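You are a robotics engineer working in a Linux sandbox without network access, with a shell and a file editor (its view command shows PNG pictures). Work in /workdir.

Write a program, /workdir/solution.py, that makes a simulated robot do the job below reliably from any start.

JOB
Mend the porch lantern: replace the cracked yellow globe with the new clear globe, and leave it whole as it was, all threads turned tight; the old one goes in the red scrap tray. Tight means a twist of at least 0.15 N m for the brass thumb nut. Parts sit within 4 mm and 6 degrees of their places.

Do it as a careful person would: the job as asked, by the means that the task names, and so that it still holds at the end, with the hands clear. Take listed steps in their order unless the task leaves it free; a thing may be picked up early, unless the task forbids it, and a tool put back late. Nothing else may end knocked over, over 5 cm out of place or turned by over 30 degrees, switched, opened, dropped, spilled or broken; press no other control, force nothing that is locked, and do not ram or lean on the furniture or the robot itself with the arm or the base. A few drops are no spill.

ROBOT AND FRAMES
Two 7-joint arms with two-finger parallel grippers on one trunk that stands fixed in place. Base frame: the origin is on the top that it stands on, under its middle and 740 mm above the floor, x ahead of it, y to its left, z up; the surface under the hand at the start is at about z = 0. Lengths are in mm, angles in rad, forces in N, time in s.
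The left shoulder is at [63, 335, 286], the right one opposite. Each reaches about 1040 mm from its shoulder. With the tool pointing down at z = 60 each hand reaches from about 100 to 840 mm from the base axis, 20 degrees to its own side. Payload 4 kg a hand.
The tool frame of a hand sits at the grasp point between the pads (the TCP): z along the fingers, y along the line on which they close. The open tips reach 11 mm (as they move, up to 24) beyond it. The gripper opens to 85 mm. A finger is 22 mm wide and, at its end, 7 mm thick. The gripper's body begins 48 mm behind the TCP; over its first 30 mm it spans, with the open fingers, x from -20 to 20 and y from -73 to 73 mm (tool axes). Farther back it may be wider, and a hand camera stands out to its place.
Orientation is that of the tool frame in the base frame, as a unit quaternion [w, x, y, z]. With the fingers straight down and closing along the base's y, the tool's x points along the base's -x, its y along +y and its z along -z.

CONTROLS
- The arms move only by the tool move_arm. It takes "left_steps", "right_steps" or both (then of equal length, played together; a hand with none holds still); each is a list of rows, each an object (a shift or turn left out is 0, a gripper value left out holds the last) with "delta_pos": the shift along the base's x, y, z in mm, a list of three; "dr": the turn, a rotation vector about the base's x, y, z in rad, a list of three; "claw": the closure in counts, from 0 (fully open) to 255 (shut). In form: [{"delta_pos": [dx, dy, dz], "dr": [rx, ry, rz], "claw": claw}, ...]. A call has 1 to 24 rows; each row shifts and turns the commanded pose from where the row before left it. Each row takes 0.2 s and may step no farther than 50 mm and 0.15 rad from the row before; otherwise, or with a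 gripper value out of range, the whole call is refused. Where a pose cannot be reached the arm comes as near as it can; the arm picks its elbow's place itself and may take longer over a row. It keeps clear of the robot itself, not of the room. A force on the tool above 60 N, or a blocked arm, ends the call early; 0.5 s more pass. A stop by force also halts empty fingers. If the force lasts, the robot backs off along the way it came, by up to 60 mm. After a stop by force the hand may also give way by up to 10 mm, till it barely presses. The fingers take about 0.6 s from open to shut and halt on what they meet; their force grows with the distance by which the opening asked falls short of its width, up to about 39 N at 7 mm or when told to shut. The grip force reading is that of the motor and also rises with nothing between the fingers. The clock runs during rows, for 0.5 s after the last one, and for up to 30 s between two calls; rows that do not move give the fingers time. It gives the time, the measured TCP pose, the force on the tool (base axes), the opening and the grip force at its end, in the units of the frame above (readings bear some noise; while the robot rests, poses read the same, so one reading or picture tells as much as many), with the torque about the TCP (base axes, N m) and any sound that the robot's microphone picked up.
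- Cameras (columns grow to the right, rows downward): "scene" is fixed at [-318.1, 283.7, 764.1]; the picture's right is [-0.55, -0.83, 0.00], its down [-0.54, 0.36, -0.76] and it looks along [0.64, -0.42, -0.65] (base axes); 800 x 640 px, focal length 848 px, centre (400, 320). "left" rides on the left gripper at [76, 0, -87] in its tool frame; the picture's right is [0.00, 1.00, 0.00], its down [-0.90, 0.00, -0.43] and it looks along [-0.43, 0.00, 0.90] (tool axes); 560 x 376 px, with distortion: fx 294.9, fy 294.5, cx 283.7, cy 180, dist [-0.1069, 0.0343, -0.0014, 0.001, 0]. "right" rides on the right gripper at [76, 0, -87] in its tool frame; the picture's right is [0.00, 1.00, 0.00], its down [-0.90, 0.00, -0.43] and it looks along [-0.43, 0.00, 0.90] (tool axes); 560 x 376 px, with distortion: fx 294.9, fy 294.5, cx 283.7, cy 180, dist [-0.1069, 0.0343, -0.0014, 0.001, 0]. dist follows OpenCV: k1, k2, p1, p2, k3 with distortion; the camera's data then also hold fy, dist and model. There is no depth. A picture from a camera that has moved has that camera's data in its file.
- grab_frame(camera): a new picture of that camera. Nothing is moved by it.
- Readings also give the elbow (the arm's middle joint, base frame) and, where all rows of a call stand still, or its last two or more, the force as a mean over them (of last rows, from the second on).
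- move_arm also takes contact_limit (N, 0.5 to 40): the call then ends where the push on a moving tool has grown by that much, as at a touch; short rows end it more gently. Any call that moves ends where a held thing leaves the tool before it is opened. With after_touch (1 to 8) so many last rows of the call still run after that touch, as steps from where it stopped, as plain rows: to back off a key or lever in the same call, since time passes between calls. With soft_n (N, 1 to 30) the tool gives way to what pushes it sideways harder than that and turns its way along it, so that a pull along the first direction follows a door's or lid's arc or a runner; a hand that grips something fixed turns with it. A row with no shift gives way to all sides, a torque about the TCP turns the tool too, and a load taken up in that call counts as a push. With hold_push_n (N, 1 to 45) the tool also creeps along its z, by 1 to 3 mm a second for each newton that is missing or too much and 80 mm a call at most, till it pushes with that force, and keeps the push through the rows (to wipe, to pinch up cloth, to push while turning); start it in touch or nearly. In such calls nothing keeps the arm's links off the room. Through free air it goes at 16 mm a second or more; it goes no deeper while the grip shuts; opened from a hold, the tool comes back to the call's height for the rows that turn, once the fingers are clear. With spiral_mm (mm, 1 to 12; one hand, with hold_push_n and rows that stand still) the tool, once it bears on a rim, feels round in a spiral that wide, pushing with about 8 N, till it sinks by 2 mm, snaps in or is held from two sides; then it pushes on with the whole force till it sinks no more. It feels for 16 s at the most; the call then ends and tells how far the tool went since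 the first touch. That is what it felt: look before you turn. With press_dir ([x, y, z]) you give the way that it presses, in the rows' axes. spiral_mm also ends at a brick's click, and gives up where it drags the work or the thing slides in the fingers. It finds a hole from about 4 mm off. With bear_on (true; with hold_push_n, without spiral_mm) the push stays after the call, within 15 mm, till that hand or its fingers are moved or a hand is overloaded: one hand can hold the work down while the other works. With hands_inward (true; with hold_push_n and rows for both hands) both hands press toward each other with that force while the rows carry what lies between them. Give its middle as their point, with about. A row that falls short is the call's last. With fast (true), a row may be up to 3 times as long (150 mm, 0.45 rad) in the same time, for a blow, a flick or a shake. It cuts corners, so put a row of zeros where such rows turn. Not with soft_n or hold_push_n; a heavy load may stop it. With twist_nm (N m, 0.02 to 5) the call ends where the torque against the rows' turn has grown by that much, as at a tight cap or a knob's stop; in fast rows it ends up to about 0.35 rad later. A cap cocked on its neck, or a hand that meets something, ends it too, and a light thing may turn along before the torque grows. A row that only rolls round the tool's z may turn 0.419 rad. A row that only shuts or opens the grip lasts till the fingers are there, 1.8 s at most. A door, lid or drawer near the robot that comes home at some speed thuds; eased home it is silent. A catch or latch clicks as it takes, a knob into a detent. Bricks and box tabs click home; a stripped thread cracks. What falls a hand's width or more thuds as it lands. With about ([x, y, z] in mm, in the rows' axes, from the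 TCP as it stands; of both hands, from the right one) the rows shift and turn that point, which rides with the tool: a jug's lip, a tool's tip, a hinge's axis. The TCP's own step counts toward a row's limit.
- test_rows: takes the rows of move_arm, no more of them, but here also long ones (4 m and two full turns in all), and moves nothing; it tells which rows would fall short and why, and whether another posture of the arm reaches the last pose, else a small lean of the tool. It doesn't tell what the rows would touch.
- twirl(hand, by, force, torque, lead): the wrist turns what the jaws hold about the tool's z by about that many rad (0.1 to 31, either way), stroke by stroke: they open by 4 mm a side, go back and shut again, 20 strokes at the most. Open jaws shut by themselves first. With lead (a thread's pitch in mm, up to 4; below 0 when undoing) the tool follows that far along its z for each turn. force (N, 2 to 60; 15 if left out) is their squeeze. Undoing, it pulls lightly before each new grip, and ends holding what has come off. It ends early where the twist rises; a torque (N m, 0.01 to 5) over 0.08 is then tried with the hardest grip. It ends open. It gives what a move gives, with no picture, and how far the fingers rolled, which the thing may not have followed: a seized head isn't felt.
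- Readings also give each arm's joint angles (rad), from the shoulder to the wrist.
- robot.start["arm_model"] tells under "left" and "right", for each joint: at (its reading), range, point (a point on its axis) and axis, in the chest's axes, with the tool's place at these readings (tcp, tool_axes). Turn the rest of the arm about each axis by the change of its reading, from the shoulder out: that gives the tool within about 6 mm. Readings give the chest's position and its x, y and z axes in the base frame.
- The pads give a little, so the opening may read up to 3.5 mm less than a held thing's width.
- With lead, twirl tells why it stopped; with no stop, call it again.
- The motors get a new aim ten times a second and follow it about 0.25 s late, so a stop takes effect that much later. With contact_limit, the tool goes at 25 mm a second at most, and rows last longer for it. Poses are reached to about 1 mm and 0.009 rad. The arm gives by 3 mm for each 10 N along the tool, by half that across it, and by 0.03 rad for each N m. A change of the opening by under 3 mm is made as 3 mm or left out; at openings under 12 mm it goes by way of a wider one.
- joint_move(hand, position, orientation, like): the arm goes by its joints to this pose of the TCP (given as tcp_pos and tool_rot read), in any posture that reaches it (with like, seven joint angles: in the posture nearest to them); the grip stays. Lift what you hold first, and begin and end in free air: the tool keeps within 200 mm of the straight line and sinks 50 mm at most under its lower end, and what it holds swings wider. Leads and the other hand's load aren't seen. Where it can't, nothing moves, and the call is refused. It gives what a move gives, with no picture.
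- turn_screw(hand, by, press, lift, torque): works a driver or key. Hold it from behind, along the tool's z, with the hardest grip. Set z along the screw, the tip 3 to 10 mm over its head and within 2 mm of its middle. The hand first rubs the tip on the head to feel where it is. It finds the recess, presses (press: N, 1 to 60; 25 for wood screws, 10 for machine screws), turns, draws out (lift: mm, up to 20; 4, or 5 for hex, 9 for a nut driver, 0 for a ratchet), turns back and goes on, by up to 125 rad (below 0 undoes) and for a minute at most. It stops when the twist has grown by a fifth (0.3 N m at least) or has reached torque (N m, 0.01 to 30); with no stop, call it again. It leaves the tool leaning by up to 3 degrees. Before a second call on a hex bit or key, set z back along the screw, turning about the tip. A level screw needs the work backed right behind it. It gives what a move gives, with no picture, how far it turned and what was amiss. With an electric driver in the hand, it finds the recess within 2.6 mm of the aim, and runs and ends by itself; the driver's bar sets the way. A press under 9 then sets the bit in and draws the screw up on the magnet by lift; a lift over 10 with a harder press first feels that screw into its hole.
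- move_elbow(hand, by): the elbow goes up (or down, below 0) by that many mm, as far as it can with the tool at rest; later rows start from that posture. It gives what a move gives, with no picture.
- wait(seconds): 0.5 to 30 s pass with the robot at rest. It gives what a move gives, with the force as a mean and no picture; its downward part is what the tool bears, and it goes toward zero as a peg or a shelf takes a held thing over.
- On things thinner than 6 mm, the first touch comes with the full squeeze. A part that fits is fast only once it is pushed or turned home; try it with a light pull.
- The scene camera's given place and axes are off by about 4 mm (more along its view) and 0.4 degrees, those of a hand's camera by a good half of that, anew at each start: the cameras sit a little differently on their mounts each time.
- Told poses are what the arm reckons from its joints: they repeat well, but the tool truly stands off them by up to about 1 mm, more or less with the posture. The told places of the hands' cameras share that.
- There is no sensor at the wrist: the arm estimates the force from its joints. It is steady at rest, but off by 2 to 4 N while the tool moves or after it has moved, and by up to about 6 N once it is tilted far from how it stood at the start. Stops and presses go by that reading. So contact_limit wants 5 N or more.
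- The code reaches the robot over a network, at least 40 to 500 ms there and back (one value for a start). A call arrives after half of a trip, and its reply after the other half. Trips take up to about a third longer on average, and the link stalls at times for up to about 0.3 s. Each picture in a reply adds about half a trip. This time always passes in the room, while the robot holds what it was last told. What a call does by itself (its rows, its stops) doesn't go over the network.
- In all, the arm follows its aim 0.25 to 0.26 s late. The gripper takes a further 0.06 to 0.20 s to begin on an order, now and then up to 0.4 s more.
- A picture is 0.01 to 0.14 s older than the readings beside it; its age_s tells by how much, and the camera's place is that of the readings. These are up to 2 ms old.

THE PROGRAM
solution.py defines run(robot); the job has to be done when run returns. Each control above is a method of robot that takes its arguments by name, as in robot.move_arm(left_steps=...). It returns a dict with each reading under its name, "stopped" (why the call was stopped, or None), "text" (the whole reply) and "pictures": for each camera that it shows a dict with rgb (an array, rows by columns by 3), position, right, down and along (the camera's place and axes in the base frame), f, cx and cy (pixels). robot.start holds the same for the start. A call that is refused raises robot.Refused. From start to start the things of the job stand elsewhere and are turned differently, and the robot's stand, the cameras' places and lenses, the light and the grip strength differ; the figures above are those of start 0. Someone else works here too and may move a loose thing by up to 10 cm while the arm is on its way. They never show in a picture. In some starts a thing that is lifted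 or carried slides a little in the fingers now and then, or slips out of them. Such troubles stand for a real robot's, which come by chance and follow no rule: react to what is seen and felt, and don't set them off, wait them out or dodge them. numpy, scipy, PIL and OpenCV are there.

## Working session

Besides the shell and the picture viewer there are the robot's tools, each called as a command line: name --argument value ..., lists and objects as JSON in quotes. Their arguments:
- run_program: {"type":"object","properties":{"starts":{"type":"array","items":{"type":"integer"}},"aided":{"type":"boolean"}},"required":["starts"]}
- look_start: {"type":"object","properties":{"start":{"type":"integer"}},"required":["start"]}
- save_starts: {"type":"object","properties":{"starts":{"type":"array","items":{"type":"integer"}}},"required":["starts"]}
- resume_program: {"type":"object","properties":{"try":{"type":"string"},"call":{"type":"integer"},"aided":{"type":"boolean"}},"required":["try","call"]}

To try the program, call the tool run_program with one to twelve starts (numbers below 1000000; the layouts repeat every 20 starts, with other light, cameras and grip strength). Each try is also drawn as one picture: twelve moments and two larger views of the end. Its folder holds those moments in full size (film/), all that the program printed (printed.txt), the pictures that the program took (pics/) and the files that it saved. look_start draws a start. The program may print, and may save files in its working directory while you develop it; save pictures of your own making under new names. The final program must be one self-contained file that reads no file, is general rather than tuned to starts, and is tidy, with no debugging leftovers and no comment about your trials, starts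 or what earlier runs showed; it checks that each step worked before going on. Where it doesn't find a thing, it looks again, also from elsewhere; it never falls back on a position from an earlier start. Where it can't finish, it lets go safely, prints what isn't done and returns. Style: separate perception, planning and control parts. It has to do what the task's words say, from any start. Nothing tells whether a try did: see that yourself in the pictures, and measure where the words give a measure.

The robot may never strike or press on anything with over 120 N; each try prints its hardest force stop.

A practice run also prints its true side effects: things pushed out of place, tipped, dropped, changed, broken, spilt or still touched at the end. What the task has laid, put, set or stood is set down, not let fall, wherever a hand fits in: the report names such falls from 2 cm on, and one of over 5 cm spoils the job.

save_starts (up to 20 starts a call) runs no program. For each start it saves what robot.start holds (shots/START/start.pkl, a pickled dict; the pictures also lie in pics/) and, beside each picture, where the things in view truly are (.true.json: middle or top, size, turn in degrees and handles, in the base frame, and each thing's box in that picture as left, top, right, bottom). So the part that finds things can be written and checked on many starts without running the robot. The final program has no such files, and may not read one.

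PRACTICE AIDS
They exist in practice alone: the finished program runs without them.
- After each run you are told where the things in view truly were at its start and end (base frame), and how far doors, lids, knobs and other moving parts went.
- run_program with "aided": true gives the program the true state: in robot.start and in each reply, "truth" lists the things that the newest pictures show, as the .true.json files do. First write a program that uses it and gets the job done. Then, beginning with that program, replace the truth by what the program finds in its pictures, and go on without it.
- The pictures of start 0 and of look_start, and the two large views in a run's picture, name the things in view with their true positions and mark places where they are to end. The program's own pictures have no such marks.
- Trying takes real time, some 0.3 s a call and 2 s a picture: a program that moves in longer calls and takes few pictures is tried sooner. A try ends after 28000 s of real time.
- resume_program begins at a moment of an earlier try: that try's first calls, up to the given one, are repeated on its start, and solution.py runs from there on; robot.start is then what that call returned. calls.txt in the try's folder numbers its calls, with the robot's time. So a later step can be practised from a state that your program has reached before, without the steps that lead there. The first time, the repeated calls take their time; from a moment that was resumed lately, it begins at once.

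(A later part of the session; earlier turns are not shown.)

```bash
cd /workdir; ls; ls src dev runs; cat src/00_head.py src/10_shapes.py
```

```text
dev
pics
runs
shots
solution.py
src
start0
viz
dev:
e1.py
e2.py
e3.py
e4.py
e5.py
lib.py
log.py
mont.py
prof.py
sl.sh
t1.py
xlib.py

runs:
002_start0
003_start0
004_start0
004_start2
004_start8
005_start0
005_start14
005_start2
006_start0
006_start10
006_start12
006_start2
006_start6
006_start8

src:
00_head.py
10_shapes.py
20_view.py
50_arm.py
"""Mend the porch lantern.

The lantern is a stack on a central rod: globe, reflector, hood and thumb nut. The program takes
the stack apart, sets the cracked globe in the scrap tray, builds the stack up again round the
clear globe and turns the nut tight. Lengths are in mm, angles in rad, all in the base frame.
"""
import math
from dataclasses import dataclass, field

import cv2
import numpy as np
from scipy.spatial.transform import Rotation

UP = np.array([0.0, 0.0, 1.0])


def turn(vector):
    """The rotation matrix of a rotation vector."""
    return Rotation.from_rotvec(vector).as_matrix()


def unit(vector):
    return vector / np.linalg.norm(vector, axis=-1, keepdims=True)


def wrap(angle):
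    return (angle + math.pi) % math.tau - math.pi


# ======================================================================================
# The things
# ======================================================================================

@dataclass(eq=False)
class Shape:
    """A round part. All pairs are (radius, height over its foot)."""
    name: str
    colour: str
    profile: list      # the outer wall, from the foot up
    contour: list      # circles whose hull is a clear outline in a picture
    creases: list      # circles that show as edges inside the outline
    paint: list        # circles on which the colour shows
    hollow: bool = False

    @property
    def radius(self):
        return max(r for r, _ in self.profile)

    @property
    def height(self):
        return self.profile[-1][1]


NUT_WALL = [(13, 0), (13, 15), (11.5, 18), (7, 21.3), (2, 22)]
GLOBE_WALL = [(28, 0), (28, 75)]
NUT = Shape("brass thumb nut", "yellow", NUT_WALL, NUT_WALL, [], [(13, 8), (11, 18), (6, 21.4)])
HOOD = Shape("hood", "green", [(50, 0), (50, 2), (22, 12), (22, 23), (20.3, 25)],
             [(50, 0), (50, 2)], [(20.3, 25), (3.5, 25)], [(44, 4.2), (32, 8.5), (17, 25)])
REFLECTOR = Shape("reflector", "pale",
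                  [(23.5, 0), (23.5, 6), (29.5, 6.01), (29.5, 8.5), (13, 8.51), (13, 20)],
                  [(29.5, 6), (29.5, 8.5)], [(5.5, 20)], [(25, 8.6), (19, 8.6), (9.5, 20)])
OLD_GLOBE = Shape("cracked globe", "yellow", GLOBE_WALL, GLOBE_WALL, [(28, 75), (25, 75)],
                  [(28, 30), (28, 55), (24.9, 30), (24.9, 55)], hollow=True)
NEW_GLOBE = Shape("clear globe", "pale", GLOBE_WALL, GLOBE_WALL, [(28, 75), (25, 75)],
                  [(26.5, 75)], hollow=True)
BASE = Shape("lantern base", "green",
             [(58, 0), (58, 40), (52, 51), (35, 60), (36, 72), (36, 80), (9, 80.01), (9, 130),
              (5, 133), (5, 169), (3, 169.01), (3, 182)],
             [(58, 2), (58, 40), (52, 51)], [(36, 80)], [(51, 51.6), (44, 55.4)])

# How high each part's foot stands in the whole lantern.
SEAT = {OLD_GLOBE: 72.0, NEW_GLOBE: 72.0, REFLECTOR: 141.0, HOOD: 148.0, NUT: 173.0}
ROD_TOP = BASE.height
THREAD_PITCH = 1.0
TRAY_SIZE = np.array([150.0, 120.0, 30.0])
TRAY_FLOOR = 4.0


@dataclass
class Body:
    """A shape at a place: the middle of its foot and the way that its axis points."""
    shape: Shape
    foot: np.ndarray
    axis: np.ndarray = field(default_factory=UP.copy)

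    def circle(self, radius, height, count=72):
        """Points and tangents of a circle round the axis."""
        a = unit(np.cross(self.axis, np.eye(3)[np.argmin(np.abs(self.axis))]))
        b = np.cross(self.axis, a)
        angle = np.linspace(0, math.tau, count, endpoint=False)[:, None]
        spoke = np.cos(angle) * a + np.sin(angle) * b
        return self.foot + height * self.axis + radius * spoke, np.cross(self.axis, spoke)

    def contains(self, points):
        offset = points - self.foot
        height = offset @ self.axis
        radial = np.linalg.norm(offset - height[..., None] * self.axis, axis=-1)
        radii, heights = np.transpose(self.shape.profile)
        wall = np.interp(height, heights, radii, left=0, right=0)
        inside = (radial < wall - 0.6) & (height > 0.3) & (height < self.shape.height - 0.3)
        return inside & (radial > wall - 3) if self.shape.hollow else inside


def stack(xy, parts):
    """The lantern's base at xy with these parts on it."""
    return [Body(BASE, np.array([*xy, 0.0]))] + [Body(p, np.array([*xy, SEAT[p]])) for p in parts]
```

```bash
cd /workdir; cat src/20_view.py src/50_arm.py
```

```text
# ======================================================================================
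# Perception
# ======================================================================================

WOOD = np.array([150.0, 112.0, 100.0], np.float32)


class View:
    """A picture with its camera, balanced so that the table's wood has a standard colour."""

    def __init__(self, picture, offset=(0, 0, 0), blinds=()):
        self.axes = np.column_stack([picture["right"], picture["down"], picture["along"]])
        self.eye = np.asarray(picture["position"], float) + self.axes @ np.asarray(offset, float)
        self.focal = np.array([picture["f"], picture.get("fy", picture["f"])])
        self.centre = np.array([picture["cx"], picture["cy"]])
        self.distortion = np.asarray(picture.get("dist", np.zeros(5)), float)
        self.blinds = list(blinds)
        self.size = np.array(picture["rgb"].shape[1::-1])
        self.rgb = self._balanced(cv2.GaussianBlur(picture["rgb"].astype(np.float32), (0, 0), 0.7))

    @staticmethod
    def _balanced(rgb):
        r, g, b = (rgb[::4, ::4] + 1).reshape(-1, 3).T
        wood = (r > 1.15 * g) & (r < 1.75 * g) & (b > 0.7 * g) & (b < 1.08 * g) & (g > 25)
        if wood.mean() < 0.03:
            return rgb
        return rgb * (WOOD / np.median([r[wood], g[wood], b[wood]], axis=1)).astype(np.float32)

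    def edges(self, shiny):
        """The gradient's structure tensor; for shiny brass that of the hue, free of highlights."""
        image = self.rgb
        if shiny:
            r, g, b = np.moveaxis(image + 3, 2, 0)
            image = 250 * np.clip(2 * b / (r + g), 0.4, 0.75)[..., None]
        gx, gy = (np.atleast_3d(cv2.Sobel(image, cv2.CV_32F, *order, scale=1 / 8))
                  for order in ((1, 0), (0, 1)))
        return np.dstack([(gx * gx).mean(2), (gx * gy).mean(2), (gy * gy).mean(2)])

    def colour(self, name):
        """Where the picture has this colour, from 0 to 1."""
        r, g, b = np.moveaxis(self.rgb + 4, 2, 0)
        margins = {
            "green": lambda: np.minimum(g / r - 1.1, g / b - 0.9),
            "yellow": lambda: np.minimum(0.72 - b / g, g / r - 0.55),
            "red": lambda: np.minimum(r / g - 1.85, b / g - 0.4),
            "pale": lambda: np.minimum.reduce([b / r - 0.85, 1.22 - g / r, g / WOOD[1] - 1.15]),
            "wood": lambda: np.minimum.reduce([r / g - 1.0, 1.8 - r / g, b / g - 0.66,
                                               1.12 - b / g, g / WOOD[1] - 0.4,
                                               1.5 - g / WOOD[1]]),
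        }
        return np.clip(0.5 + margins[name]() / 0.1, 0, 1).astype(np.float32)

    def project(self, points):
        local = (points - self.eye) @ self.axes
        depth = np.maximum(local[..., 2], 1.0)
        x, y = local[..., 0] / depth, local[..., 1] / depth
        k1, k2, p1, p2, k3 = self.distortion
        r2 = np.minimum(x * x + y * y, 3.0)
        gain = 1 + r2 * (k1 + r2 * (k2 + r2 * k3))
        bent = np.stack([x * gain + 2 * p1 * x * y + p2 * (r2 + 2 * x * x),
                         y * gain + 2 * p2 * x * y + p1 * (r2 + 2 * y * y)], axis=-1)
        return (bent * self.focal + self.centre).astype(np.float32)

    def sample(self, image, points):
        """The image's values at a two-dimensional array of points in space."""
        return cv2.remap(image, self.project(points), None, cv2.INTER_LINEAR)

    def sees(self, points, bodies=()):
        """Which points lie in the picture, hidden neither by the bodies nor by the own hand."""
        pixels = self.project(points)
        seen = ((pixels > 2) & (pixels < self.size - 3)).all(axis=-1)
        steps = np.concatenate([np.arange(1, 30, 1.0), np.arange(30, 260, 2.0)])
        rays = points[:, None] + steps[:, None] * unit(self.eye - points)[:, None]
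        for body in [*bodies, *self.blinds]:
            seen &= ~body.contains(rays).any(axis=1)
        return seen


@dataclass
class Fingers:
    """The room that a hand's fingers take up, as far as they hide things from its camera."""
    tcp: np.ndarray
    axes: np.ndarray
    opening: float

    def contains(self, points):
        x, y, z = np.moveaxis((points - self.tcp) @ self.axes, -1, 0)
        side = np.abs(y) - self.opening / 2
        pads = (np.abs(x) < 13) & (side > -1.5) & (side < 16) & (z < tip_reach(self.opening) + 2)
        links = (np.abs(x) < 20) & (side > -3) & (np.abs(y) < 78) & (z < -8)
        return pads | links | ((np.abs(x) < 30) & (np.abs(y) < 78) & (z < -46))


def tip_reach(opening):
    """How far the fingertips reach beyond the TCP."""
    return float(np.interp(opening, [0, 26, 44, 56, 70, 85], [24, 23.5, 22, 20, 16.5, 11]))


def outline(view, body):
    """Points and tangents along the body's edges as this view would show them."""
    rim = np.vstack([body.circle(r, z)[0] for r, z in body.shape.contour])
    corners = rim[cv2.convexHull(view.project(rim), returnPoints=False)[:, 0]]
    corners = np.vstack([corners, corners[:1]])
    run = np.linalg.norm(np.diff(view.project(corners), axis=0), axis=1)
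    run = np.concatenate([[0], np.cumsum(run)])

    def along(marks):
        return np.column_stack([np.interp(marks, run, c, period=run[-1]) for c in corners.T])

    marks = np.linspace(0, run[-1], 80, endpoint=False)
    pieces = [(along(marks), unit(along(marks + 0.5) - along(marks - 0.5) + 1e-9))]
    pieces += [body.circle(r, z, int(16 + 1.6 * r)) for r, z in body.shape.creases]
    return np.vstack([p for p, _ in pieces]), np.vstack([t for _, t in pieces])


class Match:
    """Rates how well the edges of a group of bodies lie on the edges of a picture."""

    def __init__(self, view, points, tangents, pivot, shiny=False):
        step = view.project(points + tangents) - view.project(points - tangents)
        tx, ty = unit(step + 1e-9).T
        self.view, self.pivot, self.arms = view, pivot, points - pivot
        self.tensor = view.edges(shiny)
        self.across = np.column_stack([ty * ty, -2 * tx * ty, tx * tx]).astype(np.float32)

    @classmethod
    def of(cls, view, bodies, others=(), pivot=None):
        edges = [outline(view, body) for body in bodies]
        points, tangents = np.vstack([p for p, _ in edges]), np.vstack([t for _, t in edges])
        seen = view.sees(points, [*bodies, *others])
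        pivot = bodies[0].foot if pivot is None else pivot
        return cls(view, points[seen], tangents[seen], pivot, bodies[0].shape is NUT)

    def rate(self, moves):
        """A rating from 0 to 1 for each move: a shift and a rotation vector about the pivot."""
        if len(self.arms) < 12:
            return np.zeros(len(moves))
        points = self.arms @ turn(moves[:, 3:]).transpose(0, 2, 1) + moves[:, None, :3] + self.pivot
        energy = (self.view.sample(self.tensor, points) * self.across).sum(axis=-1)
        strength = np.sqrt(np.maximum(energy, 0))
        return (strength / (strength + 6)).mean(axis=1)


def best_move(rate, spans, rounds=7):
    """The best rated mix of the given moves, each weighted between -1 and 1, and its rating."""
    spans = np.asarray(spans, float)
    random = np.random.default_rng(0)
    count = 150 * len(spans)
    weights = random.uniform(-1, 1, (4 * count, len(spans)))
    weights[0] = 0
    for _ in range(rounds):
        ratings = rate(weights @ spans)
        elite = weights[np.argsort(-ratings)[:24]]
        steps = elite[random.integers(24, size=count)] - elite[random.integers(24, size=count)]
        parents = elite[np.minimum(random.geometric(0.25, count) - 1, 23)]
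        weights = np.vstack([elite, parents + steps * random.uniform(0.1, 1, (count, 1))])
    return elite[0] @ spans, float(ratings.max())


def shifts(*vectors):
    return [np.concatenate([v, np.zeros(3)]) for v in vectors]


def tilts(*vectors):
    return [np.concatenate([np.zeros(3), v]) for v in vectors]


def moved(body, move, pivot):
    spin = turn(move[3:])
    return Body(body.shape, pivot + move[:3] + spin @ (body.foot - pivot), spin @ body.axis)


def colour_share(view, body, others=()):
    """The share of the body's visible surface that has the right colour."""
    points = np.vstack([body.circle(r, z, 32)[0] for r, z in body.shape.paint])
    points = points[view.sees(points, [body, *others])]
    if len(points) < 6:
        return 0.0
    return float(view.sample(view.colour(body.shape.colour), points[None]).mean())


def fit(view, bodies, spans, others=(), pivot=None):
    """Move the bodies as one, within the spans, onto the picture's edges."""
    spans = np.asarray(spans, float)
    for scale in (1.0, 0.2):
        match = Match.of(view, bodies, others, pivot)
        move, rating = best_move(match.rate, spans * scale)
        bodies = [moved(body, move, match.pivot) for body in bodies]
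    return bodies, rating


# ======================================================================================
# Control
# ======================================================================================

class Trouble(Exception):
    """A step did not work."""


def pointing_down(heading):
    """The tool's axes with the fingers down and the camera standing out toward the heading."""
    c, s = math.cos(heading), math.sin(heading)
    return np.array([[c, s, 0.0], [s, -c, 0.0], [0.0, 0.0, -1.0]])


class Link:
    """The robot with its newest readings."""

    def __init__(self, robot):
        self.robot = robot
        self.readings = robot.start

    def call(self, control, **arguments):
        try:
            reply = getattr(self.robot, control)(**arguments)
        except self.robot.Refused as refusal:
            raise Trouble(f"{control} was refused: {refusal}") from refusal
        if "left_tcp_pos" in reply:
            self.readings = reply
        return reply


class Arm:
    """One arm with its gripper and camera."""

    def __init__(self, link, hand, model):
        self.link, self.hand = link, hand
        points = np.array(model["point"])
        self.shoulder = np.array([*points[0, :2], link.readings["chest position"][2]])
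        self.upper_arm = np.linalg.norm(points[3] - points[1])
        self.forearm = np.linalg.norm(points[5] - points[3])
        self.wrist = np.linalg.norm(model["tcp"] - points[5])
        self.sense = math.copysign(1, model["axis"][0][2])
        self.camera_offset = np.zeros(3)
        self.aim, self.aim_axes = self.tcp, self.axes

    def reading(self, name):
        return np.array(self.link.readings[f"{self.hand}_{name}"], float)

    @property
    def tcp(self):
        return self.reading("tcp_pos")

    @property
    def axes(self):
        return Rotation.from_quat(np.roll(self.reading("tool_rot"), -1)).as_matrix()

    @property
    def opening(self):
        return float(self.reading("opening"))

    @property
    def heading(self):
        return math.atan2(self.aim_axes[1, 0], self.aim_axes[0, 0])

    def bearing(self, point):
        return math.atan2(point[1] - self.shoulder[1], point[0] - self.shoulder[0])

    def posture(self, tcp, heading):
        """The joint angles with the elbow straight up and the fingers down, or None."""
        out = math.dist(tcp[:2], self.shoulder[:2])
        rise = tcp[2] + self.wrist - self.shoulder[2]
        a, b = self.upper_arm, self.forearm
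        cosine = (out * out + rise * rise - a * a - b * b) / (2 * a * b)
        if not math.cos(2.48) < cosine < math.cos(0.3) or out < 200:
            return None
        elbow = math.acos(cosine)
        lean = math.atan2(out, rise) - math.atan2(b * math.sin(elbow), a + b * cosine)
        bearing = self.bearing(tcp)
        roll = wrap(heading - bearing)
        if abs(roll) > 2.9 or math.pi - lean - elbow > 2.0:
            return None
        return [self.sense * bearing, lean, 0, elbow, 0, math.pi - lean - elbow, self.sense * roll]

    def look(self):
        picture = self.link.call("grab_frame", camera=self.hand)["pictures"][self.hand]
        return View(picture, self.camera_offset, [Fingers(self.tcp, self.axes, self.opening)])

    def play(self, rows, **options):
        """Play rows and keep track of the commanded pose. Tells whether they were stopped."""
        for first in range(0, len(rows), 24):
            part = rows[first:first + 24]
            reply = self.link.call("move_arm", **{f"{self.hand}_steps": part}, **options)
            for row in part:
                self.aim = self.aim + row.get("delta_pos", 0)
                self.aim_axes = turn(row.get("dr", [0, 0, 0])) @ self.aim_axes
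            if reply["stopped"] or "hold_push_n" in options:
                self.aim[2] = self.tcp[2]
            if np.linalg.norm(self.aim - self.tcp) > 4.5:
                self.aim = self.tcp
            lag = Rotation.from_matrix(self.axes @ self.aim_axes.T).as_rotvec()
            if np.linalg.norm(lag) > 0.03:
                self.aim_axes = turn(lag[2] * UP if math.hypot(*lag[:2]) < 0.03 else lag) @ self.aim_axes
            if reply["stopped"]:
                return True
        return False

    def rows_to(self, tcp, axes=None, stride=45.0):
        shift = np.asarray(tcp, float) - self.aim
        spin = np.zeros(3) if axes is None else Rotation.from_matrix(axes @ self.aim_axes.T).as_rotvec()
        count = max(1, math.ceil(np.linalg.norm(shift) / stride), math.ceil(np.linalg.norm(spin) / 0.14))
        return [{"delta_pos": (shift / count).tolist(), "dr": (spin / count).tolist()}] * count

    def rows_round(self, angle, rise=0.0):
        """Rows that roll the tool, counterclockwise as seen from behind it."""
        count = math.ceil(abs(angle) / 0.41)
        row = {"dr": (-self.aim_axes[:, 2] * angle / count).tolist(), "delta_pos": [0, 0, rise / count]}
        return [row] * count

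    @staticmethod
    def claw(opening):
        return {"claw": int(np.clip(round((85.2 - opening) / 0.334), 0, 255))}

    def move(self, tcp, axes=None, stride=45.0, opening=None):
        """Go straight there through free air."""
        rows = self.rows_to(tcp, axes, stride)
        if opening is not None:
            rows = [{**row, **self.claw(opening)} for row in rows]
        if self.play(rows) or np.linalg.norm(self.tcp - tcp) > 6:
            raise Trouble(f"the {self.hand} hand did not get to {np.round(tcp)}")

    def settle(self, tcp, tolerance=0.35):
        """Go there and take out what friction in the joints leaves."""
        self.move(tcp)
        for _ in range(3):
            miss = tcp - self.tcp
            if np.linalg.norm(miss[:2]) < tolerance and abs(miss[2]) < 1:
                break
            self.play([{"delta_pos": (0.8 * miss).tolist()}])
            self.aim = np.array(tcp, float)

    def jump(self, tcp, heading):
        """Go there by the joints, into the posture with the elbow up."""
        like = self.posture(tcp, heading)
        if like is None:
            raise Trouble(f"the {self.hand} hand cannot reach {np.round(tcp)}")
        axes = pointing_down(heading)
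        reply = self.link.call("joint_move", hand=self.hand, position=[float(v) for v in tcp], like=like,
                               orientation=np.roll(Rotation.from_matrix(axes).as_quat(), 1).tolist())
        self.aim, self.aim_axes = np.array(tcp, float), axes
        if reply["stopped"] or np.linalg.norm(self.tcp - tcp) > 6:
            self.aim, self.aim_axes = self.tcp, self.axes
            raise Trouble(f"the {self.hand} hand did not get to {np.round(tcp)}")

    def lower(self, height, limit=6.0):
        """Go down till the height is reached or the tool touches. Tells whether it touched."""
        return self.play(self.rows_to([*self.aim[:2], height], stride=5), contact_limit=limit)

    def set_opening(self, opening):
        self.play([self.claw(opening)])
```

```bash
cd /workdir; cat dev/log.py dev/sl.sh dev/lib.py dev/e5.py; nproc; free -g
```

```text
import pickle as _pk, time as _tm
_t0=_tm.time(); TR={}; _n=[0,0]; _f=open('log.txt','w')
def LOG(*a): print(*a,file=_f,flush=True)
def tr(*keys): return ' '.join('%s%s/%d/%d'%(n.split()[-1][:4] if 'globe' not in n else n[:4],[int(v) for v in t['centre']],t['yaw'],t['tilt']) for n,t in TR.items() if 'centre' in t and any(k in n for k in keys))
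_call=Link.call
def _logged(self,control,**a):
    _n[1]+=1
    try: r=_call(self,control,**a)
    except Trouble as e: LOG('  #%d'%_n[1],e); raise
    for t in r.get('truth') or []: TR[t['name']]=t
    if control=='grab_frame':
        c=a['camera']; p=dict(r['pictures'][c]); p['truth']=r.get('truth'); s=self.readings
        if c!='scene': p.update(tcp=np.array(s[c+'_tcp_pos']),R=Rotation.from_quat(np.roll(s[c+'_tool_rot'],-1)).as_matrix(),opening=s[c+'_opening'])
        _pk.dump(p,open('p%03d.pkl'%_n[1],'wb')); LOG('  #%d pic %s'%(_n[1],c),tr('base','nut','hood','globe','refl','tray'))
    elif control!='test_rows':
        h=a.get('hand') or ('left' if 'left_steps' in a else 'right')
        R=Rotation.from_quat(np.roll(r[h+'_tool_rot'],-1)).as_matrix()
        ex=[l[:150] for l in r['text'].split('\n') if l and not l.startswith(('time_s','left_','right_','chest')) and 'joints allow' not in l]
        ex=[l.replace('the force on the tool changed by as much as was asked','TOUCH').split('; the commanded')[0] for l in ex]
        LOG('  #%d %.1fs(%d) %s%s'%(_n[1],r['time_s'],_tm.time()-_t0,h[0],control[0]),r[h+'_tcp_pos'],'h%.2f'%math.atan2(R[1,0],R[0,0]),(R[:2,2]*1000).round().astype(int),'F',r[h+'_force'],'Tz',r[h+'_torque'][2],'op',r[h+'_opening'],round(r[h+'_finger_force']),'q3,7 %.1f %.1f'%(r[h+'_joint angles'][2],r[h+'_joint angles'][6]),{k:v for k,v in a.items() if k not in('left_steps','right_steps','hand','position','orientation','like')} or '',ex or '')
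    return r
Link.call=_logged
#!/bin/bash
# compact log view: sl.sh run from to
sed -e 's/clea\[[^]]*\][^ ]* //; s/tray\[.*//; s/([0-9]*) / /; s/q3,7/q/; s/stopped in row \([0-9]*\) (right hand): /stop\1 /; s/, /,/g; s/pic right/P/; s/hold_push_n/hp/; s/contact_limit/cl/' /workdir/runs/$1/log.txt | cut -c3-190
import glob,pickle
src=''.join(open(f).read() for f in sorted(glob.glob('/workdir/src/*.py')))
exec(compile(src,'sol','exec'))
def loadv(f,offset=(0,0,0)):
    p=pickle.load(open(f,'rb'))
    bl=[Fingers(p['tcp'],p['R'],p['opening'])] if 'tcp' in p else []
    v=View(p,offset,bl); v.p=p; v.T={t['name']:t for t in (p.get('truth') or [])}
    return v
def draw(v,bodies,others=(),half=None,out=360,label=''):
    m=Match.of(v,bodies,others); uv=v.project(m.arms+m.pivot)
    if len(uv)==0: uv=v.project(bodies[0].foot[None])
    c=(uv.min(0)+uv.max(0))/2; half=half or max(20,(uv.max(0)-uv.min(0)).max()*0.62); s=out/2/half
    A=np.array([[s,0,out/2-s*c[0]],[0,s,out/2-s*c[1]]],float)
    im=cv2.warpAffine(np.ascontiguousarray(v.p['rgb']),A,(out,out),flags=cv2.INTER_CUBIC)
    for q in (uv-c)*s+out/2: cv2.circle(im,(int(q[0]*8),int(q[1]*8)),8,(255,0,255),-1,cv2.LINE_AA,3)
    cv2.putText(im,label,(4,14),0,0.45,(255,255,0),1,cv2.LINE_AA)
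    return im
def sheet(ims,cols,f='/workdir/viz/a.png'):
    while len(ims)%cols: ims.append(np.zeros_like(ims[0]))
    cv2.imwrite(f,np.vstack([np.hstack(ims[i:i+cols]) for i in range(0,len(ims),cols)])[...,::-1])
def run(robot):
    link=Link(robot); M=robot.start['arm_model']
    L,A=Arm(link,'left',M['left']),Arm(link,'right',M['right'])
    for t in robot.start['truth']: TR[t['name']]=t
    c=np.array(TR['brass thumb nut']['centre'][:2],float); c0=c.copy()
    mode={293:'push',374:'joint',260:'soft',332:'preload',268:'parts',328:'parts2'}[int(c[0])]; LOG(mode)
    L.jump([280,460,480],L.bearing([280,460]))
    az=A.bearing(c); E3=np.eye(3); full=[OLD_GLOBE,REFLECTOR,HOOD]
    est=[]
    for h in (az+0.8,az+0.8-math.pi):
        A.jump([*c,250],h); v=A.look(); b,r=fit(v,stack(c,full),shifts(8*E3[0],8*E3[1],6*E3[2])); est.append((b[0].foot,v.axes)); LOG('cal',b[0].foot,r)
    Am=np.vstack([np.hstack([E3[:,:2],-ax]) for _,ax in est]); sol=np.linalg.lstsq(Am,np.concatenate([f for f,_ in est]),rcond=None)[0]
    c=sol[:2]; A.camera_offset=sol[2:]; LOG('calibrated',sol,c0)
    def where(parts,c):
        v=A.look(); b,r=fit(v,stack(c,parts),shifts(6*E3[0],6*E3[1])); LOG('seen',b[0].foot.round(1),round(r,2)); return b[0].foot[:2]
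    A.move([*c,215],opening=42); A.settle(np.array([*c,198.]))
    op=A.claw(36); sh=A.claw(0)
    total=0
    while total<43:
        if mode=='joint':
            if total==0: A.jump([*c,198],az-2.85)
            z=198+total/6.283
            A.play([sh]); A.move([*c,z-2.5]); A.jump([*c,z-2.5+0.5],az+2.85); total+=5.7; A.look()
            if total>=43: break
            A.move([*c,z+0.9]); A.play([op]); A.jump([*c,z+0.9],az-2.85)
            continue
        S=5.4
        if mode=='preload':
            A.play([sh,{'delta_pos':[0,0,-3]}]+A.rows_round(S,0.86)+[{'delta_pos':[0,0,3]}])
        else:
            A.play([sh]); A.play(A.rows_round(S),**({'hold_push_n':7,'soft_n':3} if mode=='soft' else {'hold_push_n':10}))
        total+=S; A.look()
        if total>=43: break
        A.play([op]+A.rows_round(-S,198+total/6.283-A.aim[2]))
    A.move([*A.aim[:2],225],stride=10); A.look()
    def held(shape,foot,sp):
        v=A.look(); b=Body(shape,A.tcp+A.axes@foot,-A.axes[:,2]); X,Y,Z=A.axes.T
        bb,r=fit(v,[b],shifts(4*X,2*Y)); f=A.axes.T@(bb[0].foot-A.tcp); LOG('held',shape.name,f.round(2),round(r,2)); return f
    def probe(shape,foot,c,top,seat,offs):
        for o in offs:
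            o=np.array(o,float); t=np.array([*(c+o),top+3])-A.axes@foot
            A.move(t+[0,0,5]); A.settle(t); hit=A.lower(seat+foot[2]-3)
            LOG('PROBE',shape.name,o,'foot',(A.tcp+A.axes@foot).round(1),hit); A.look()
            A.move(t+[0,0,5],stride=15)
    def tolevel(h=None): A.jump([*A.aim[:2],max(A.aim[2],250)],az if h is None else h)
    def park(xy,foot,o):
        A.jump([*xy,250],A.bearing(xy)); A.move([*xy,foot[2]+10]); A.lower(foot[2]-6); A.set_opening(o); A.move([*xy,250])
    if mode.startswith('parts'):
        tolevel(); park([400,-330],np.array([0,0,26.]),50)
        offs=[(0,0),(1.5,0),(0,1.5),(-2.5,0),(0,-3.5)] if mode=='parts' else [(0,0),(-1,-1),(2,0),(0,3),(4,0)]
        for shape,parts,dz,w,top,xy in [(HOOD,full,35,44,182-22,[300,-420]),(REFLECTOR,full[:2],33,26,182-6,[420,-430]),(OLD_GLOBE,full[:1],73,56,82,None)]:
            A.jump([*c,260],az); c=where(parts,c); A.move([*c,SEAT[shape]+dz+20],opening=w+20); A.settle(np.array([*c,SEAT[shape]+dz])); A.set_opening(0 if w<50 else 52)
            foot=A.axes.T@(np.array([*c,SEAT[shape]])-A.tcp)
            A.move([*c,top+dz+25],stride=12); foot=held(shape,foot,None)
            if shape is HOOD: top=182
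            probe(shape,foot,c,top if shape is not HOOD else 166,SEAT[shape],offs)
            if xy:
                A.move([*A.aim[:2],260]); 
                L.link.call('grab_frame',camera='scene')
                park(xy,foot,w+20)
        return
    tolevel(az+2.3); foot=held(NUT,np.array([0,0,25.]),None); c=where(full,c)
    probe(NUT,foot,c,182,173,{'push':[(3,0),(0,-2),(0,0)],'joint':[(-4,0),(0,1.5),(0,0)],'soft':[(0,2.5),(0,0)],'preload':[(-1.5,0),(0,0)]}[mode])
    A.settle(np.array([*c,184])-A.axes@foot); A.lower(190)
    tw={'push':0.3,'joint':0.2,'soft':0.4,'preload':0.25}[mode]
    for k in range(10):
        if k: A.play([sh])
        h0=A.heading
        st=A.play(A.rows_round(-5.4),hold_push_n=12,twist_nm=tw); A.look()
        if st: LOG('STOPPED after',wrap(A.heading-h0)); link.call('wait',seconds=1)
        A.play([op]); 
        if st: link.call('wait',seconds=1); A.look(); break
        A.play(A.rows_round(5.4,max(198,205-(k+1)*0.86)-A.aim[2]))
    A.jump([*A.aim[:2],198],az+2)
    for tw in (0.3,0.45,0.7,1.0,1.5):
        A.play([sh]); st=A.play([{'dr':[0,0,-0.05]}]*12,hold_push_n=25,twist_nm=tw); A.look(); link.call('wait',seconds=0.5); A.play([op]); A.look(); A.move([*A.aim[:2],198])
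    link.call('twirl',hand='right',by=1,torque=0.3,lead=1.0); A.look()
2
               total        used        free      shared  buff/cache   available
Mem:               3           0           3           0           0           3
Swap:              0           0           0
```

```bash
cd /workdir; bash dev/sl.sh 006_start12 | tail -40; echo; bash dev/sl.sh 006_start6 | tail -62
```

```text
#118 246.8s rm [330.4,-168.8,216.5] h0.55 [-4 -1] F [0.0,-1.8,-1.6] Tz -0.08 op 25.2 43 q -0.2 -0.0  
#119 247.7s rm [331.6,-169.0,211.6] h0.55 [-4 -1] F [1.2,-0.9,-1.0] Tz 0.03 op 25.2 43 q -0.1 -0.0  
#120 248.6s rm [330.4,-168.6,212.5] h0.55 [-2  1] F [0.5,-2.2,-1.3] Tz -0.02 op 25.2 43 q -0.2 -0.0  
#121 249.4s rm [331.3,-169.0,212.4] h0.55 [-4 -1] F [-0.6,-2.1,-1.0] Tz 0.1 op 25.2 42 q -0.1 -0.0  
#122 251.2s rm [331.7,-168.8,195.7] h0.55 [-4 -1] F [0.0,-1.3,-0.3] Tz 0.05 op 25.2 42 q -0.1 -0.0 {'cl': 6.0} ['stop5 TOUCH']
OBE reflector [2. 0.] foot [ 332.3 -169.2  162.6] True
#123 P base[331,-172,91]/-75/0 hood[302,-421,13]/175/0 nut[403,-330,11]/-9/0 crac[330,-168,110]/-75/0 
#124 252.6s rm [331.3,-169.5,217.5] h0.55 [-4 -1] F [-0.1,-1.0,-2.2] Tz -0.11 op 25.2 43 q -0.2 -0.0  
#125 253.5s rm [329.2,-166.3,216.8] h0.55 [-4 -1] F [1.2,-1.7,-2.8] Tz -0.04 op 25.2 42 q -0.2 -0.0  
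#126 254.3s rm [329.4,-166.5,212.5] h0.55 [-2  1] F [0.3,-2.3,-0.7] Tz 0.0 op 25.2 43 q -0.2 -0.0  
#127 255.2s rm [329.3,-166.6,212.3] h0.55 [-4 -1] F [0.2,-2.3,-0.6] Tz 0.0 op 25.2 43 q -0.2 -0.0  
#128 256.1s rm [328.8,-165.1,212.2] h0.55 [-2  1] F [0.2,-2.2,-1.7] Tz 0.03 op 25.2 43 q -0.2 -0.0  
#129 257.0s rm [329.8,-166.5,211.9] h0.55 [-4 -1] F [-0.6,-0.6,-1.0] Tz -0.04 op 25.2 42 q -0.2 -0.0  
#130 258.8s rm [329.7,-166.3,195.6] h0.55 [-4 -1] F [-0.3,-1.3,-0.1] Tz -0.09 op 25.2 42 q -0.2 -0.0 {'cl': 6.0} ['stop6 TOUCH']
OBE reflector [0. 3.] foot [ 330.3 -166.7  162.5] True
#131 P base[331,-172,91]/-75/0 hood[302,-421,13]/175/0 nut[403,-330,11]/-9/0 crac[330,-168,110]/-75/0 
#132 260.2s rm [329.3,-166.7,217.5] h0.55 [-4 -1] F [-0.9,-1.0,-1.7] Tz -0.08 op 25.2 43 q -0.2 -0.0  
#133 261.1s rm [333.4,-169.3,217.3] h0.55 [-4 -1] F [0.9,-1.1,-1.3] Tz -0.03 op 25.2 43 q -0.2 -0.0  
#134 262.0s rm [333.8,-169.1,212.1] h0.55 [-4 -1] F [0.2,-1.5,-0.8] Tz 0.08 op 25.2 43 q -0.2 -0.0  
#135 262.9s rm [333.1,-169.6,212.4] h0.55 [-2  1] F [0.4,-1.9,-0.5] Tz 0.02 op 25.2 42 q -0.2 -0.0  
#136 263.8s rm [333.1,-169.6,212.2] h0.55 [-4 -1] F [0.3,-1.7,-0.7] Tz 0.03 op 25.2 43 q -0.2 -0.0  
#137 264.6s rm [333.5,-168.4,211.9] h0.55 [-4 -1] F [-0.7,-1.0,-0.7] Tz 0.07 op 25.2 43 q -0.2 -0.0  
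#138 266.0s rm [333.4,-168.7,208.4] h0.55 [-4 -1] F [0.6,-1.3,-0.9] Tz 0.01 op 25.2 43 q -0.2 -0.0 {'cl': 6.0} ['stop3 TOUCH']
OBE reflector [4. 0.] foot [ 334.  -169.1  175.3] True
#139 P base[331,-172,91]/-75/0 hood[302,-421,13]/175/0 nut[403,-330,11]/-9/0 crac[330,-168,110]/-75/0 
#140 267.1s rm [333.4,-168.5,217.4] h0.55 [-2  1] F [0.2,-1.7,-1.5] Tz -0.06 op 25.2 43 q -0.2 -0.0  
#141 268.0s rm [332.9,-168.3,260.9] h0.55 [-2  1] F [0.5,-0.9,-2.3] Tz 0.08 op 25.2 43 q -0.2 0.0  
#142 pic scene base[331,-172,91]/-75/0 hood[302,-421,13]/175/0 nut[403,-330,11]/-9/0 crac[330,-168,110]/-75/0 
#143 270.9s rj [420.0,-430.4,250.2] h-0.27 [-4  1] F [0.7,-0.9,-1.0] Tz -0.01 op 25.2 42 q 0.0 0.0  
#144 272.7s rm [419.7,-429.9,42.6] h-0.27 [-4  1] F [-0.5,-1.4,-0.9] Tz 0.02 op 25.2 43 q 0.0 0.0  
#145 274.2s rm [420.6,-430.2,36.4] h-0.27 [-2  0] F [0.2,-0.9,-1.1] Tz 0.09 op 25.2 43 q 0.0 0.0 {'cl': 6.0} ['stop4 TOUCH']
#146 275.5s rm [420.6,-430.2,36.3] h-0.27 [-2  0] F [0.1,-1.0,-1.4] Tz 0.07 op 46.0 0 q 0.0 0.0  
#147 277.2s rm [420.3,-429.9,250.1] h-0.27 [2 0] F [0.1,-0.5,-0.6] Tz 0.04 op 46.0 0 q 0.0 0.0  
#148 280.0s rj [329.5,-169.1,259.4] h0.55 [ 1 -4] F [0.5,-1.9,-1.0] Tz -0.01 op 46.0 0 q -0.1 -0.0  
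#149 P base[331,-172,91]/-75/0 hood[302,-421,13]/175/0 nut[403,-330,11]/-9/0 crac[330,-168,110]/-75/0 
en [ 330.4 -169.6    0. ] 0.79
#150 282.1s rm [330.0,-169.2,164.2] h0.55 [-1 -2] F [0.6,-1.6,-0.5] Tz 0.01 op 76.0 0 q -0.1 -0.0  
#151 283.0s rm [330.1,-169.6,144.8] h0.55 [ 1 -2] F [-1.4,-0.8,-0.5] Tz 0.03 op 76.0 0 q -0.1 -0.0  
#152 284.4s rm [330.0,-169.5,144.8] h0.55 [ 1 -2] F [-1.3,-0.8,-0.2] Tz -0.01 op 54.4 17 q -0.1 -0.0  
#153 286.1s rm [330.8,-169.5,180.4] h0.55 [ 1 -2] F [-0.3,-1.1,-0.9] Tz -0.21 op 51.6 0 q -0.1 -0.0  ['stop3 the held thing left the tool']

#16 66.9s rm [331.6,41.6,202.4] h-1.40 [3 0] F [-0.9,0.0,1.1] Tz -0.2 op 36.0 0 q 1.5 -1.5  
#17 73.1s rm [331.6,42.0,202.5] h-2.28 [-1  2] F [-1.3,2.4,-3.0] Tz 0.07 op 25.5 42 q -1.5 2.2  
#18 P base[330,40,91]/-114/0 hood[331,43,161]/-113/0 nut[332,43,187]/32/0 crac[331,43,110]/-113/0 
#19 79.3s rm [331.7,42.0,203.4] h-1.40 [3 0] F [-0.1,-1.0,0.0] Tz -0.1 op 36.5 0 q 1.5 -1.5  
#20 85.5s rm [331.5,42.0,203.9] h-2.29 [-2  4] F [-1.5,0.8,-2.7] Tz 0.04 op 25.5 42 q -1.5 2.2  
#21 P base[330,40,91]/-113/0 hood[331,43,161]/-113/0 nut[332,43,188]/-21/0 crac[331,43,110]/-113/0 
#22 91.6s rm [331.6,42.0,205.6] h-1.40 [4 2] F [-0.5,0.2,1.1] Tz 0.11 op 36.8 0 q 1.5 -1.6  
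#23 97.8s rm [331.7,42.1,205.8] h-2.29 [-3  1] F [-1.2,2.3,-1.7] Tz -0.11 op 26.1 42 q -1.5 2.3  
#24 P base[330,40,91]/-113/0 hood[331,43,161]/-113/0 nut[332,43,189]/-72/0 crac[331,43,110]/-113/0 
#25 104.1s rm [331.5,41.2,206.2] h-1.40 [0 3] F [-1.3,0.3,-0.3] Tz -0.07 op 36.0 0 q 1.5 -1.5  
#26 110.2s rm [331.3,41.7,206.9] h-2.28 [-4  0] F [-1.9,2.1,-2.2] Tz -0.11 op 25.5 42 q -1.5 2.3  
#27 P base[331,40,91]/-113/0 hood[331,42,161]/-113/0 nut[332,42,190]/-122/0 crac[331,42,110]/-113/0 
#28 116.5s rm [330.9,41.3,208.5] h-1.40 [3 0] F [-1.0,-0.3,0.7] Tz 0.13 op 36.8 0 q 1.5 -1.6  
#29 122.3s rm [331.0,41.7,209.2] h-2.28 [-1 -3] F [0.2,0.4,-0.8] Tz -0.23 op 25.5 42 q -1.6 2.2  
#30 P base[330,40,91]/-113/0 hood[331,43,161]/-113/0 nut[331,42,191]/-173/0 crac[331,42,110]/-113/0 
#31 124.2s rm [331.1,41.3,224.8] h-2.28 [-1 -3] F [-0.3,0.7,-0.6] Tz -0.23 op 25.5 42 q -1.6 2.2  
#32 P base[330,40,91]/-113/0 hood[331,43,161]/-113/0 nut[332,42,207]/-173/0 crac[331,42,110]/-113/0 
#33 130.3s rj [330.5,40.9,250.3] h-3.04 [ 2 -2] F [-0.6,-0.9,-0.1] Tz -0.21 op 25.5 42 q -0.0 2.3  
#34 P base[330,40,91]/-113/0 hood[331,42,161]/-113/0 nut[331,41,233]/141/17 crac[331,43,110]/-113/0 
ld brass thumb nut [-2.06 -1.16 25.  ] 0.38
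#35 P base[330,40,91]/-113/0 hood[331,42,161]/-113/0 nut[331,41,233]/141/17 crac[331,43,110]/-113/0 
en [331.   40.5   0. ] 0.66
#36 133.4s rm [326.7,41.1,215.0] h-3.04 [4 0] F [0.1,-1.4,-1.0] Tz 0.17 op 25.5 42 q -0.0 2.3  
#37 134.6s rm [327.1,41.2,209.5] h-3.04 [ 2 -2] F [-0.1,-1.3,0.6] Tz 0.13 op 25.5 42 q -0.0 2.3  
#38 135.7s rm [327.3,41.4,209.9] h-3.04 [ 4 -2] F [-0.1,-1.2,0.3] Tz 0.13 op 25.5 42 q -0.0 2.3  
#39 137.2s rm [327.9,42.0,207.9] h-3.04 [ 2 -2] F [-0.4,-1.4,1.1] Tz 0.03 op 25.5 42 q -0.0 2.3 {'cl': 6.0} ['stop2 TOUCH']
OBE brass thumb nut [-1.5  0. ] foot [330.1  41.  182.9] True
#40 P base[330,40,91]/-113/0 hood[331,42,161]/-113/0 nut[328,42,191]/140/17 crac[331,43,110]/-113/0 
#41 139.0s rm [327.7,41.7,214.8] h-3.04 [4 0] F [0.3,-1.0,-0.9] Tz -0.21 op 25.5 42 q -0.0 2.3  
#42 140.2s rm [328.9,41.4,214.8] h-3.04 [ 2 -2] F [-0.4,-0.6,-0.7] Tz -0.19 op 25.5 42 q -0.0 2.3  
#43 141.3s rm [328.8,41.6,209.8] h-3.04 [ 2 -2] F [-0.3,-0.8,0.0] Tz -0.07 op 25.5 42 q -0.0 2.3  
#44 142.7s rm [328.7,41.7,208.0] h-3.04 [ 2 -2] F [-0.3,-0.9,1.4] Tz -0.06 op 25.5 41 q -0.0 2.3 {'cl': 6.0} ['stop2 TOUCH']
OBE brass thumb nut [0. 0.] foot [330.9  40.7 183. ] True
#45 P base[330,40,91]/-113/0 hood[331,42,161]/-113/0 nut[329,42,191]/140/17 crac[331,43,110]/-113/0 
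#46 144.5s rm [328.5,41.5,214.9] h-3.04 [4 0] F [0.1,-1.0,-1.4] Tz -0.21 op 25.5 42 q -0.0 2.3  
#47 145.6s rm [328.7,41.5,208.7] h-3.04 [ 2 -2] F [0.3,-0.7,0.4] Tz 0.03 op 25.5 41 q -0.0 2.3  
#48 147.1s rm [328.9,42.1,208.1] h-3.04 [ 2 -2] F [0.3,-0.9,1.1] Tz 0.07 op 25.5 42 q -0.0 2.3 {'cl': 6.0} ['stop2 TOUCH']
#49 156.0s rm [330.7,40.5,207.4] h-2.16 [ 3 -5] F [-0.2,-4.9,12.1] Tz -0.14 op 25.5 42 q 1.2 -2.5 {'hp': 12,'twist_nm': 0.25} 
#50 P base[330,40,91]/-114/0 hood[331,42,161]/-113/0 nut[331,41,190]/-169/12 crac[331,43,110]/-113/0 
#51 158.6s rm [330.5,40.6,207.4] h-2.16 [ 0 -4] F [0.7,-0.5,1.1] Tz -0.12 op 36.5 0 q 1.2 -2.5  
#52 164.0s rm [329.3,41.8,199.8] h-3.04 [4 2] F [-0.2,-0.2,0.7] Tz -0.03 op 36.5 0 q -1.5 1.5  
#53 165.4s rm [329.2,41.9,199.4] h-3.04 [ 4 -2] F [-0.2,0.0,0.9] Tz 0.0 op 25.5 41 q -1.5 1.4  
#54 174.3s rm [330.4,40.3,197.6] h-2.16 [4 2] F [-1.3,-4.6,11.9] Tz -0.07 op 25.5 42 q 0.0 -3.1 {'hp': 12,'twist_nm': 0.25} 
#55 P base[330,40,91]/-114/0 hood[331,42,161]/-113/0 nut[331,43,189]/-115/0 crac[331,43,110]/-114/0 
#56 176.7s rm [330.4,40.1,197.6] h-2.16 [4 2] F [-0.6,0.1,0.1] Tz -0.08 op 36.5 0 q 0.1 -3.1  
#57 182.5s rm [328.8,42.1,197.5] h-3.04 [4 2] F [0.0,-0.7,2.1] Tz -0.03 op 36.5 0 q -1.5 1.5  
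#58 183.8s rm [328.9,42.0,197.2] h-3.04 [2 4] F [0.5,-0.6,2.2] Tz -0.04 op 26.1 42 q -1.5 1.5  
#59 193.2s rm [333.5,39.8,196.8] h-0.90 [ 5 -3] F [-0.8,0.5,0.8] Tz -0.04 op 26.1 41 q -0.4 -2.0 {'hp': 12,'twist_nm': 0.25} ['stop11 the torque grew by the amount asked']
#60 P base[330,40,91]/-114/0 hood[332,43,160]/-20/0 nut[331,42,189]/8/0 crac[331,42,110]/-114/0 
OPPED after 2.144674991560911
#61 195.9s rw [333.5,39.8,196.8] h-0.90 [ 5 -3] F [-0.5,0.1,0.8] Tz -0.02 op 26.1 42 q -0.4 -2.0 {'seconds': 1} 
#62 197.3s rm [333.4,39.7,196.7] h-0.90 [ 5 -3] F [-0.7,0.2,0.6] Tz 0.08 op 36.5 0 q -0.4 -2.0  
#63 199.3s rw [333.5,39.8,196.8] h-0.90 [ 5 -3] F [-0.7,0.2,0.6] Tz 0.09 op 36.5 0 q -0.4 -2.0 {'seconds': 1} 
#64 P base[330,40,91]/-114/0 hood[332,43,161]/-20/0 nut[331,42,188]/8/0 crac[331,42,110]/-114/0 
#65 212.6s rj [333.2,39.6,197.6] h2.94 [ 0 -2] F [0.7,-0.2,1.0] Tz -0.14 op 36.5 0 q -0.1 2.0  
#66 214.1s rm [333.5,41.0,198.0] h2.94 [0 2] F [1.4,2.7,0.7] Tz -0.09 op 25.5 42 q -0.1 2.0  
#67 218.2s rm [333.4,40.3,196.8] h2.34 [2 6] F [-6.5,-6.0,24.6] Tz 0.0 op 25.5 42 q 0.1 1.4 {'hp': 25,'twist_nm': 0.3} 
#68 P base[330,40,91]/-114/0 hood[331,43,160]/0/0 nut[331,42,188]/-27/0 crac[331,42,110]/-114/0 
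#69 220.3s rw [333.4,40.3,196.8] h2.34 [2 4] F [-6.5,-5.8,24.6] Tz -0.04 op 25.5 42 q 0.1 1.4 {'seconds': 0.5} 
#70 222.2s rm [333.3,40.3,196.8] h2.34 [2 6] F [-0.7,-0.6,1.0] Tz -0.14 op 36.5 0 q 0.1 1.4  
#71 P base[330,40,91]/-114/0 hood[331,43,161]/0/0 nut[331,42,188]/-27/0 crac[331,42,110]/-114/0 
#72 224.6s rm [333.7,40.1,190.8] h2.34 [-3 -1] F [-3.4,-2.0,12.8] Tz 0.04 op 44.7 4 q 0.0 1.4  
```

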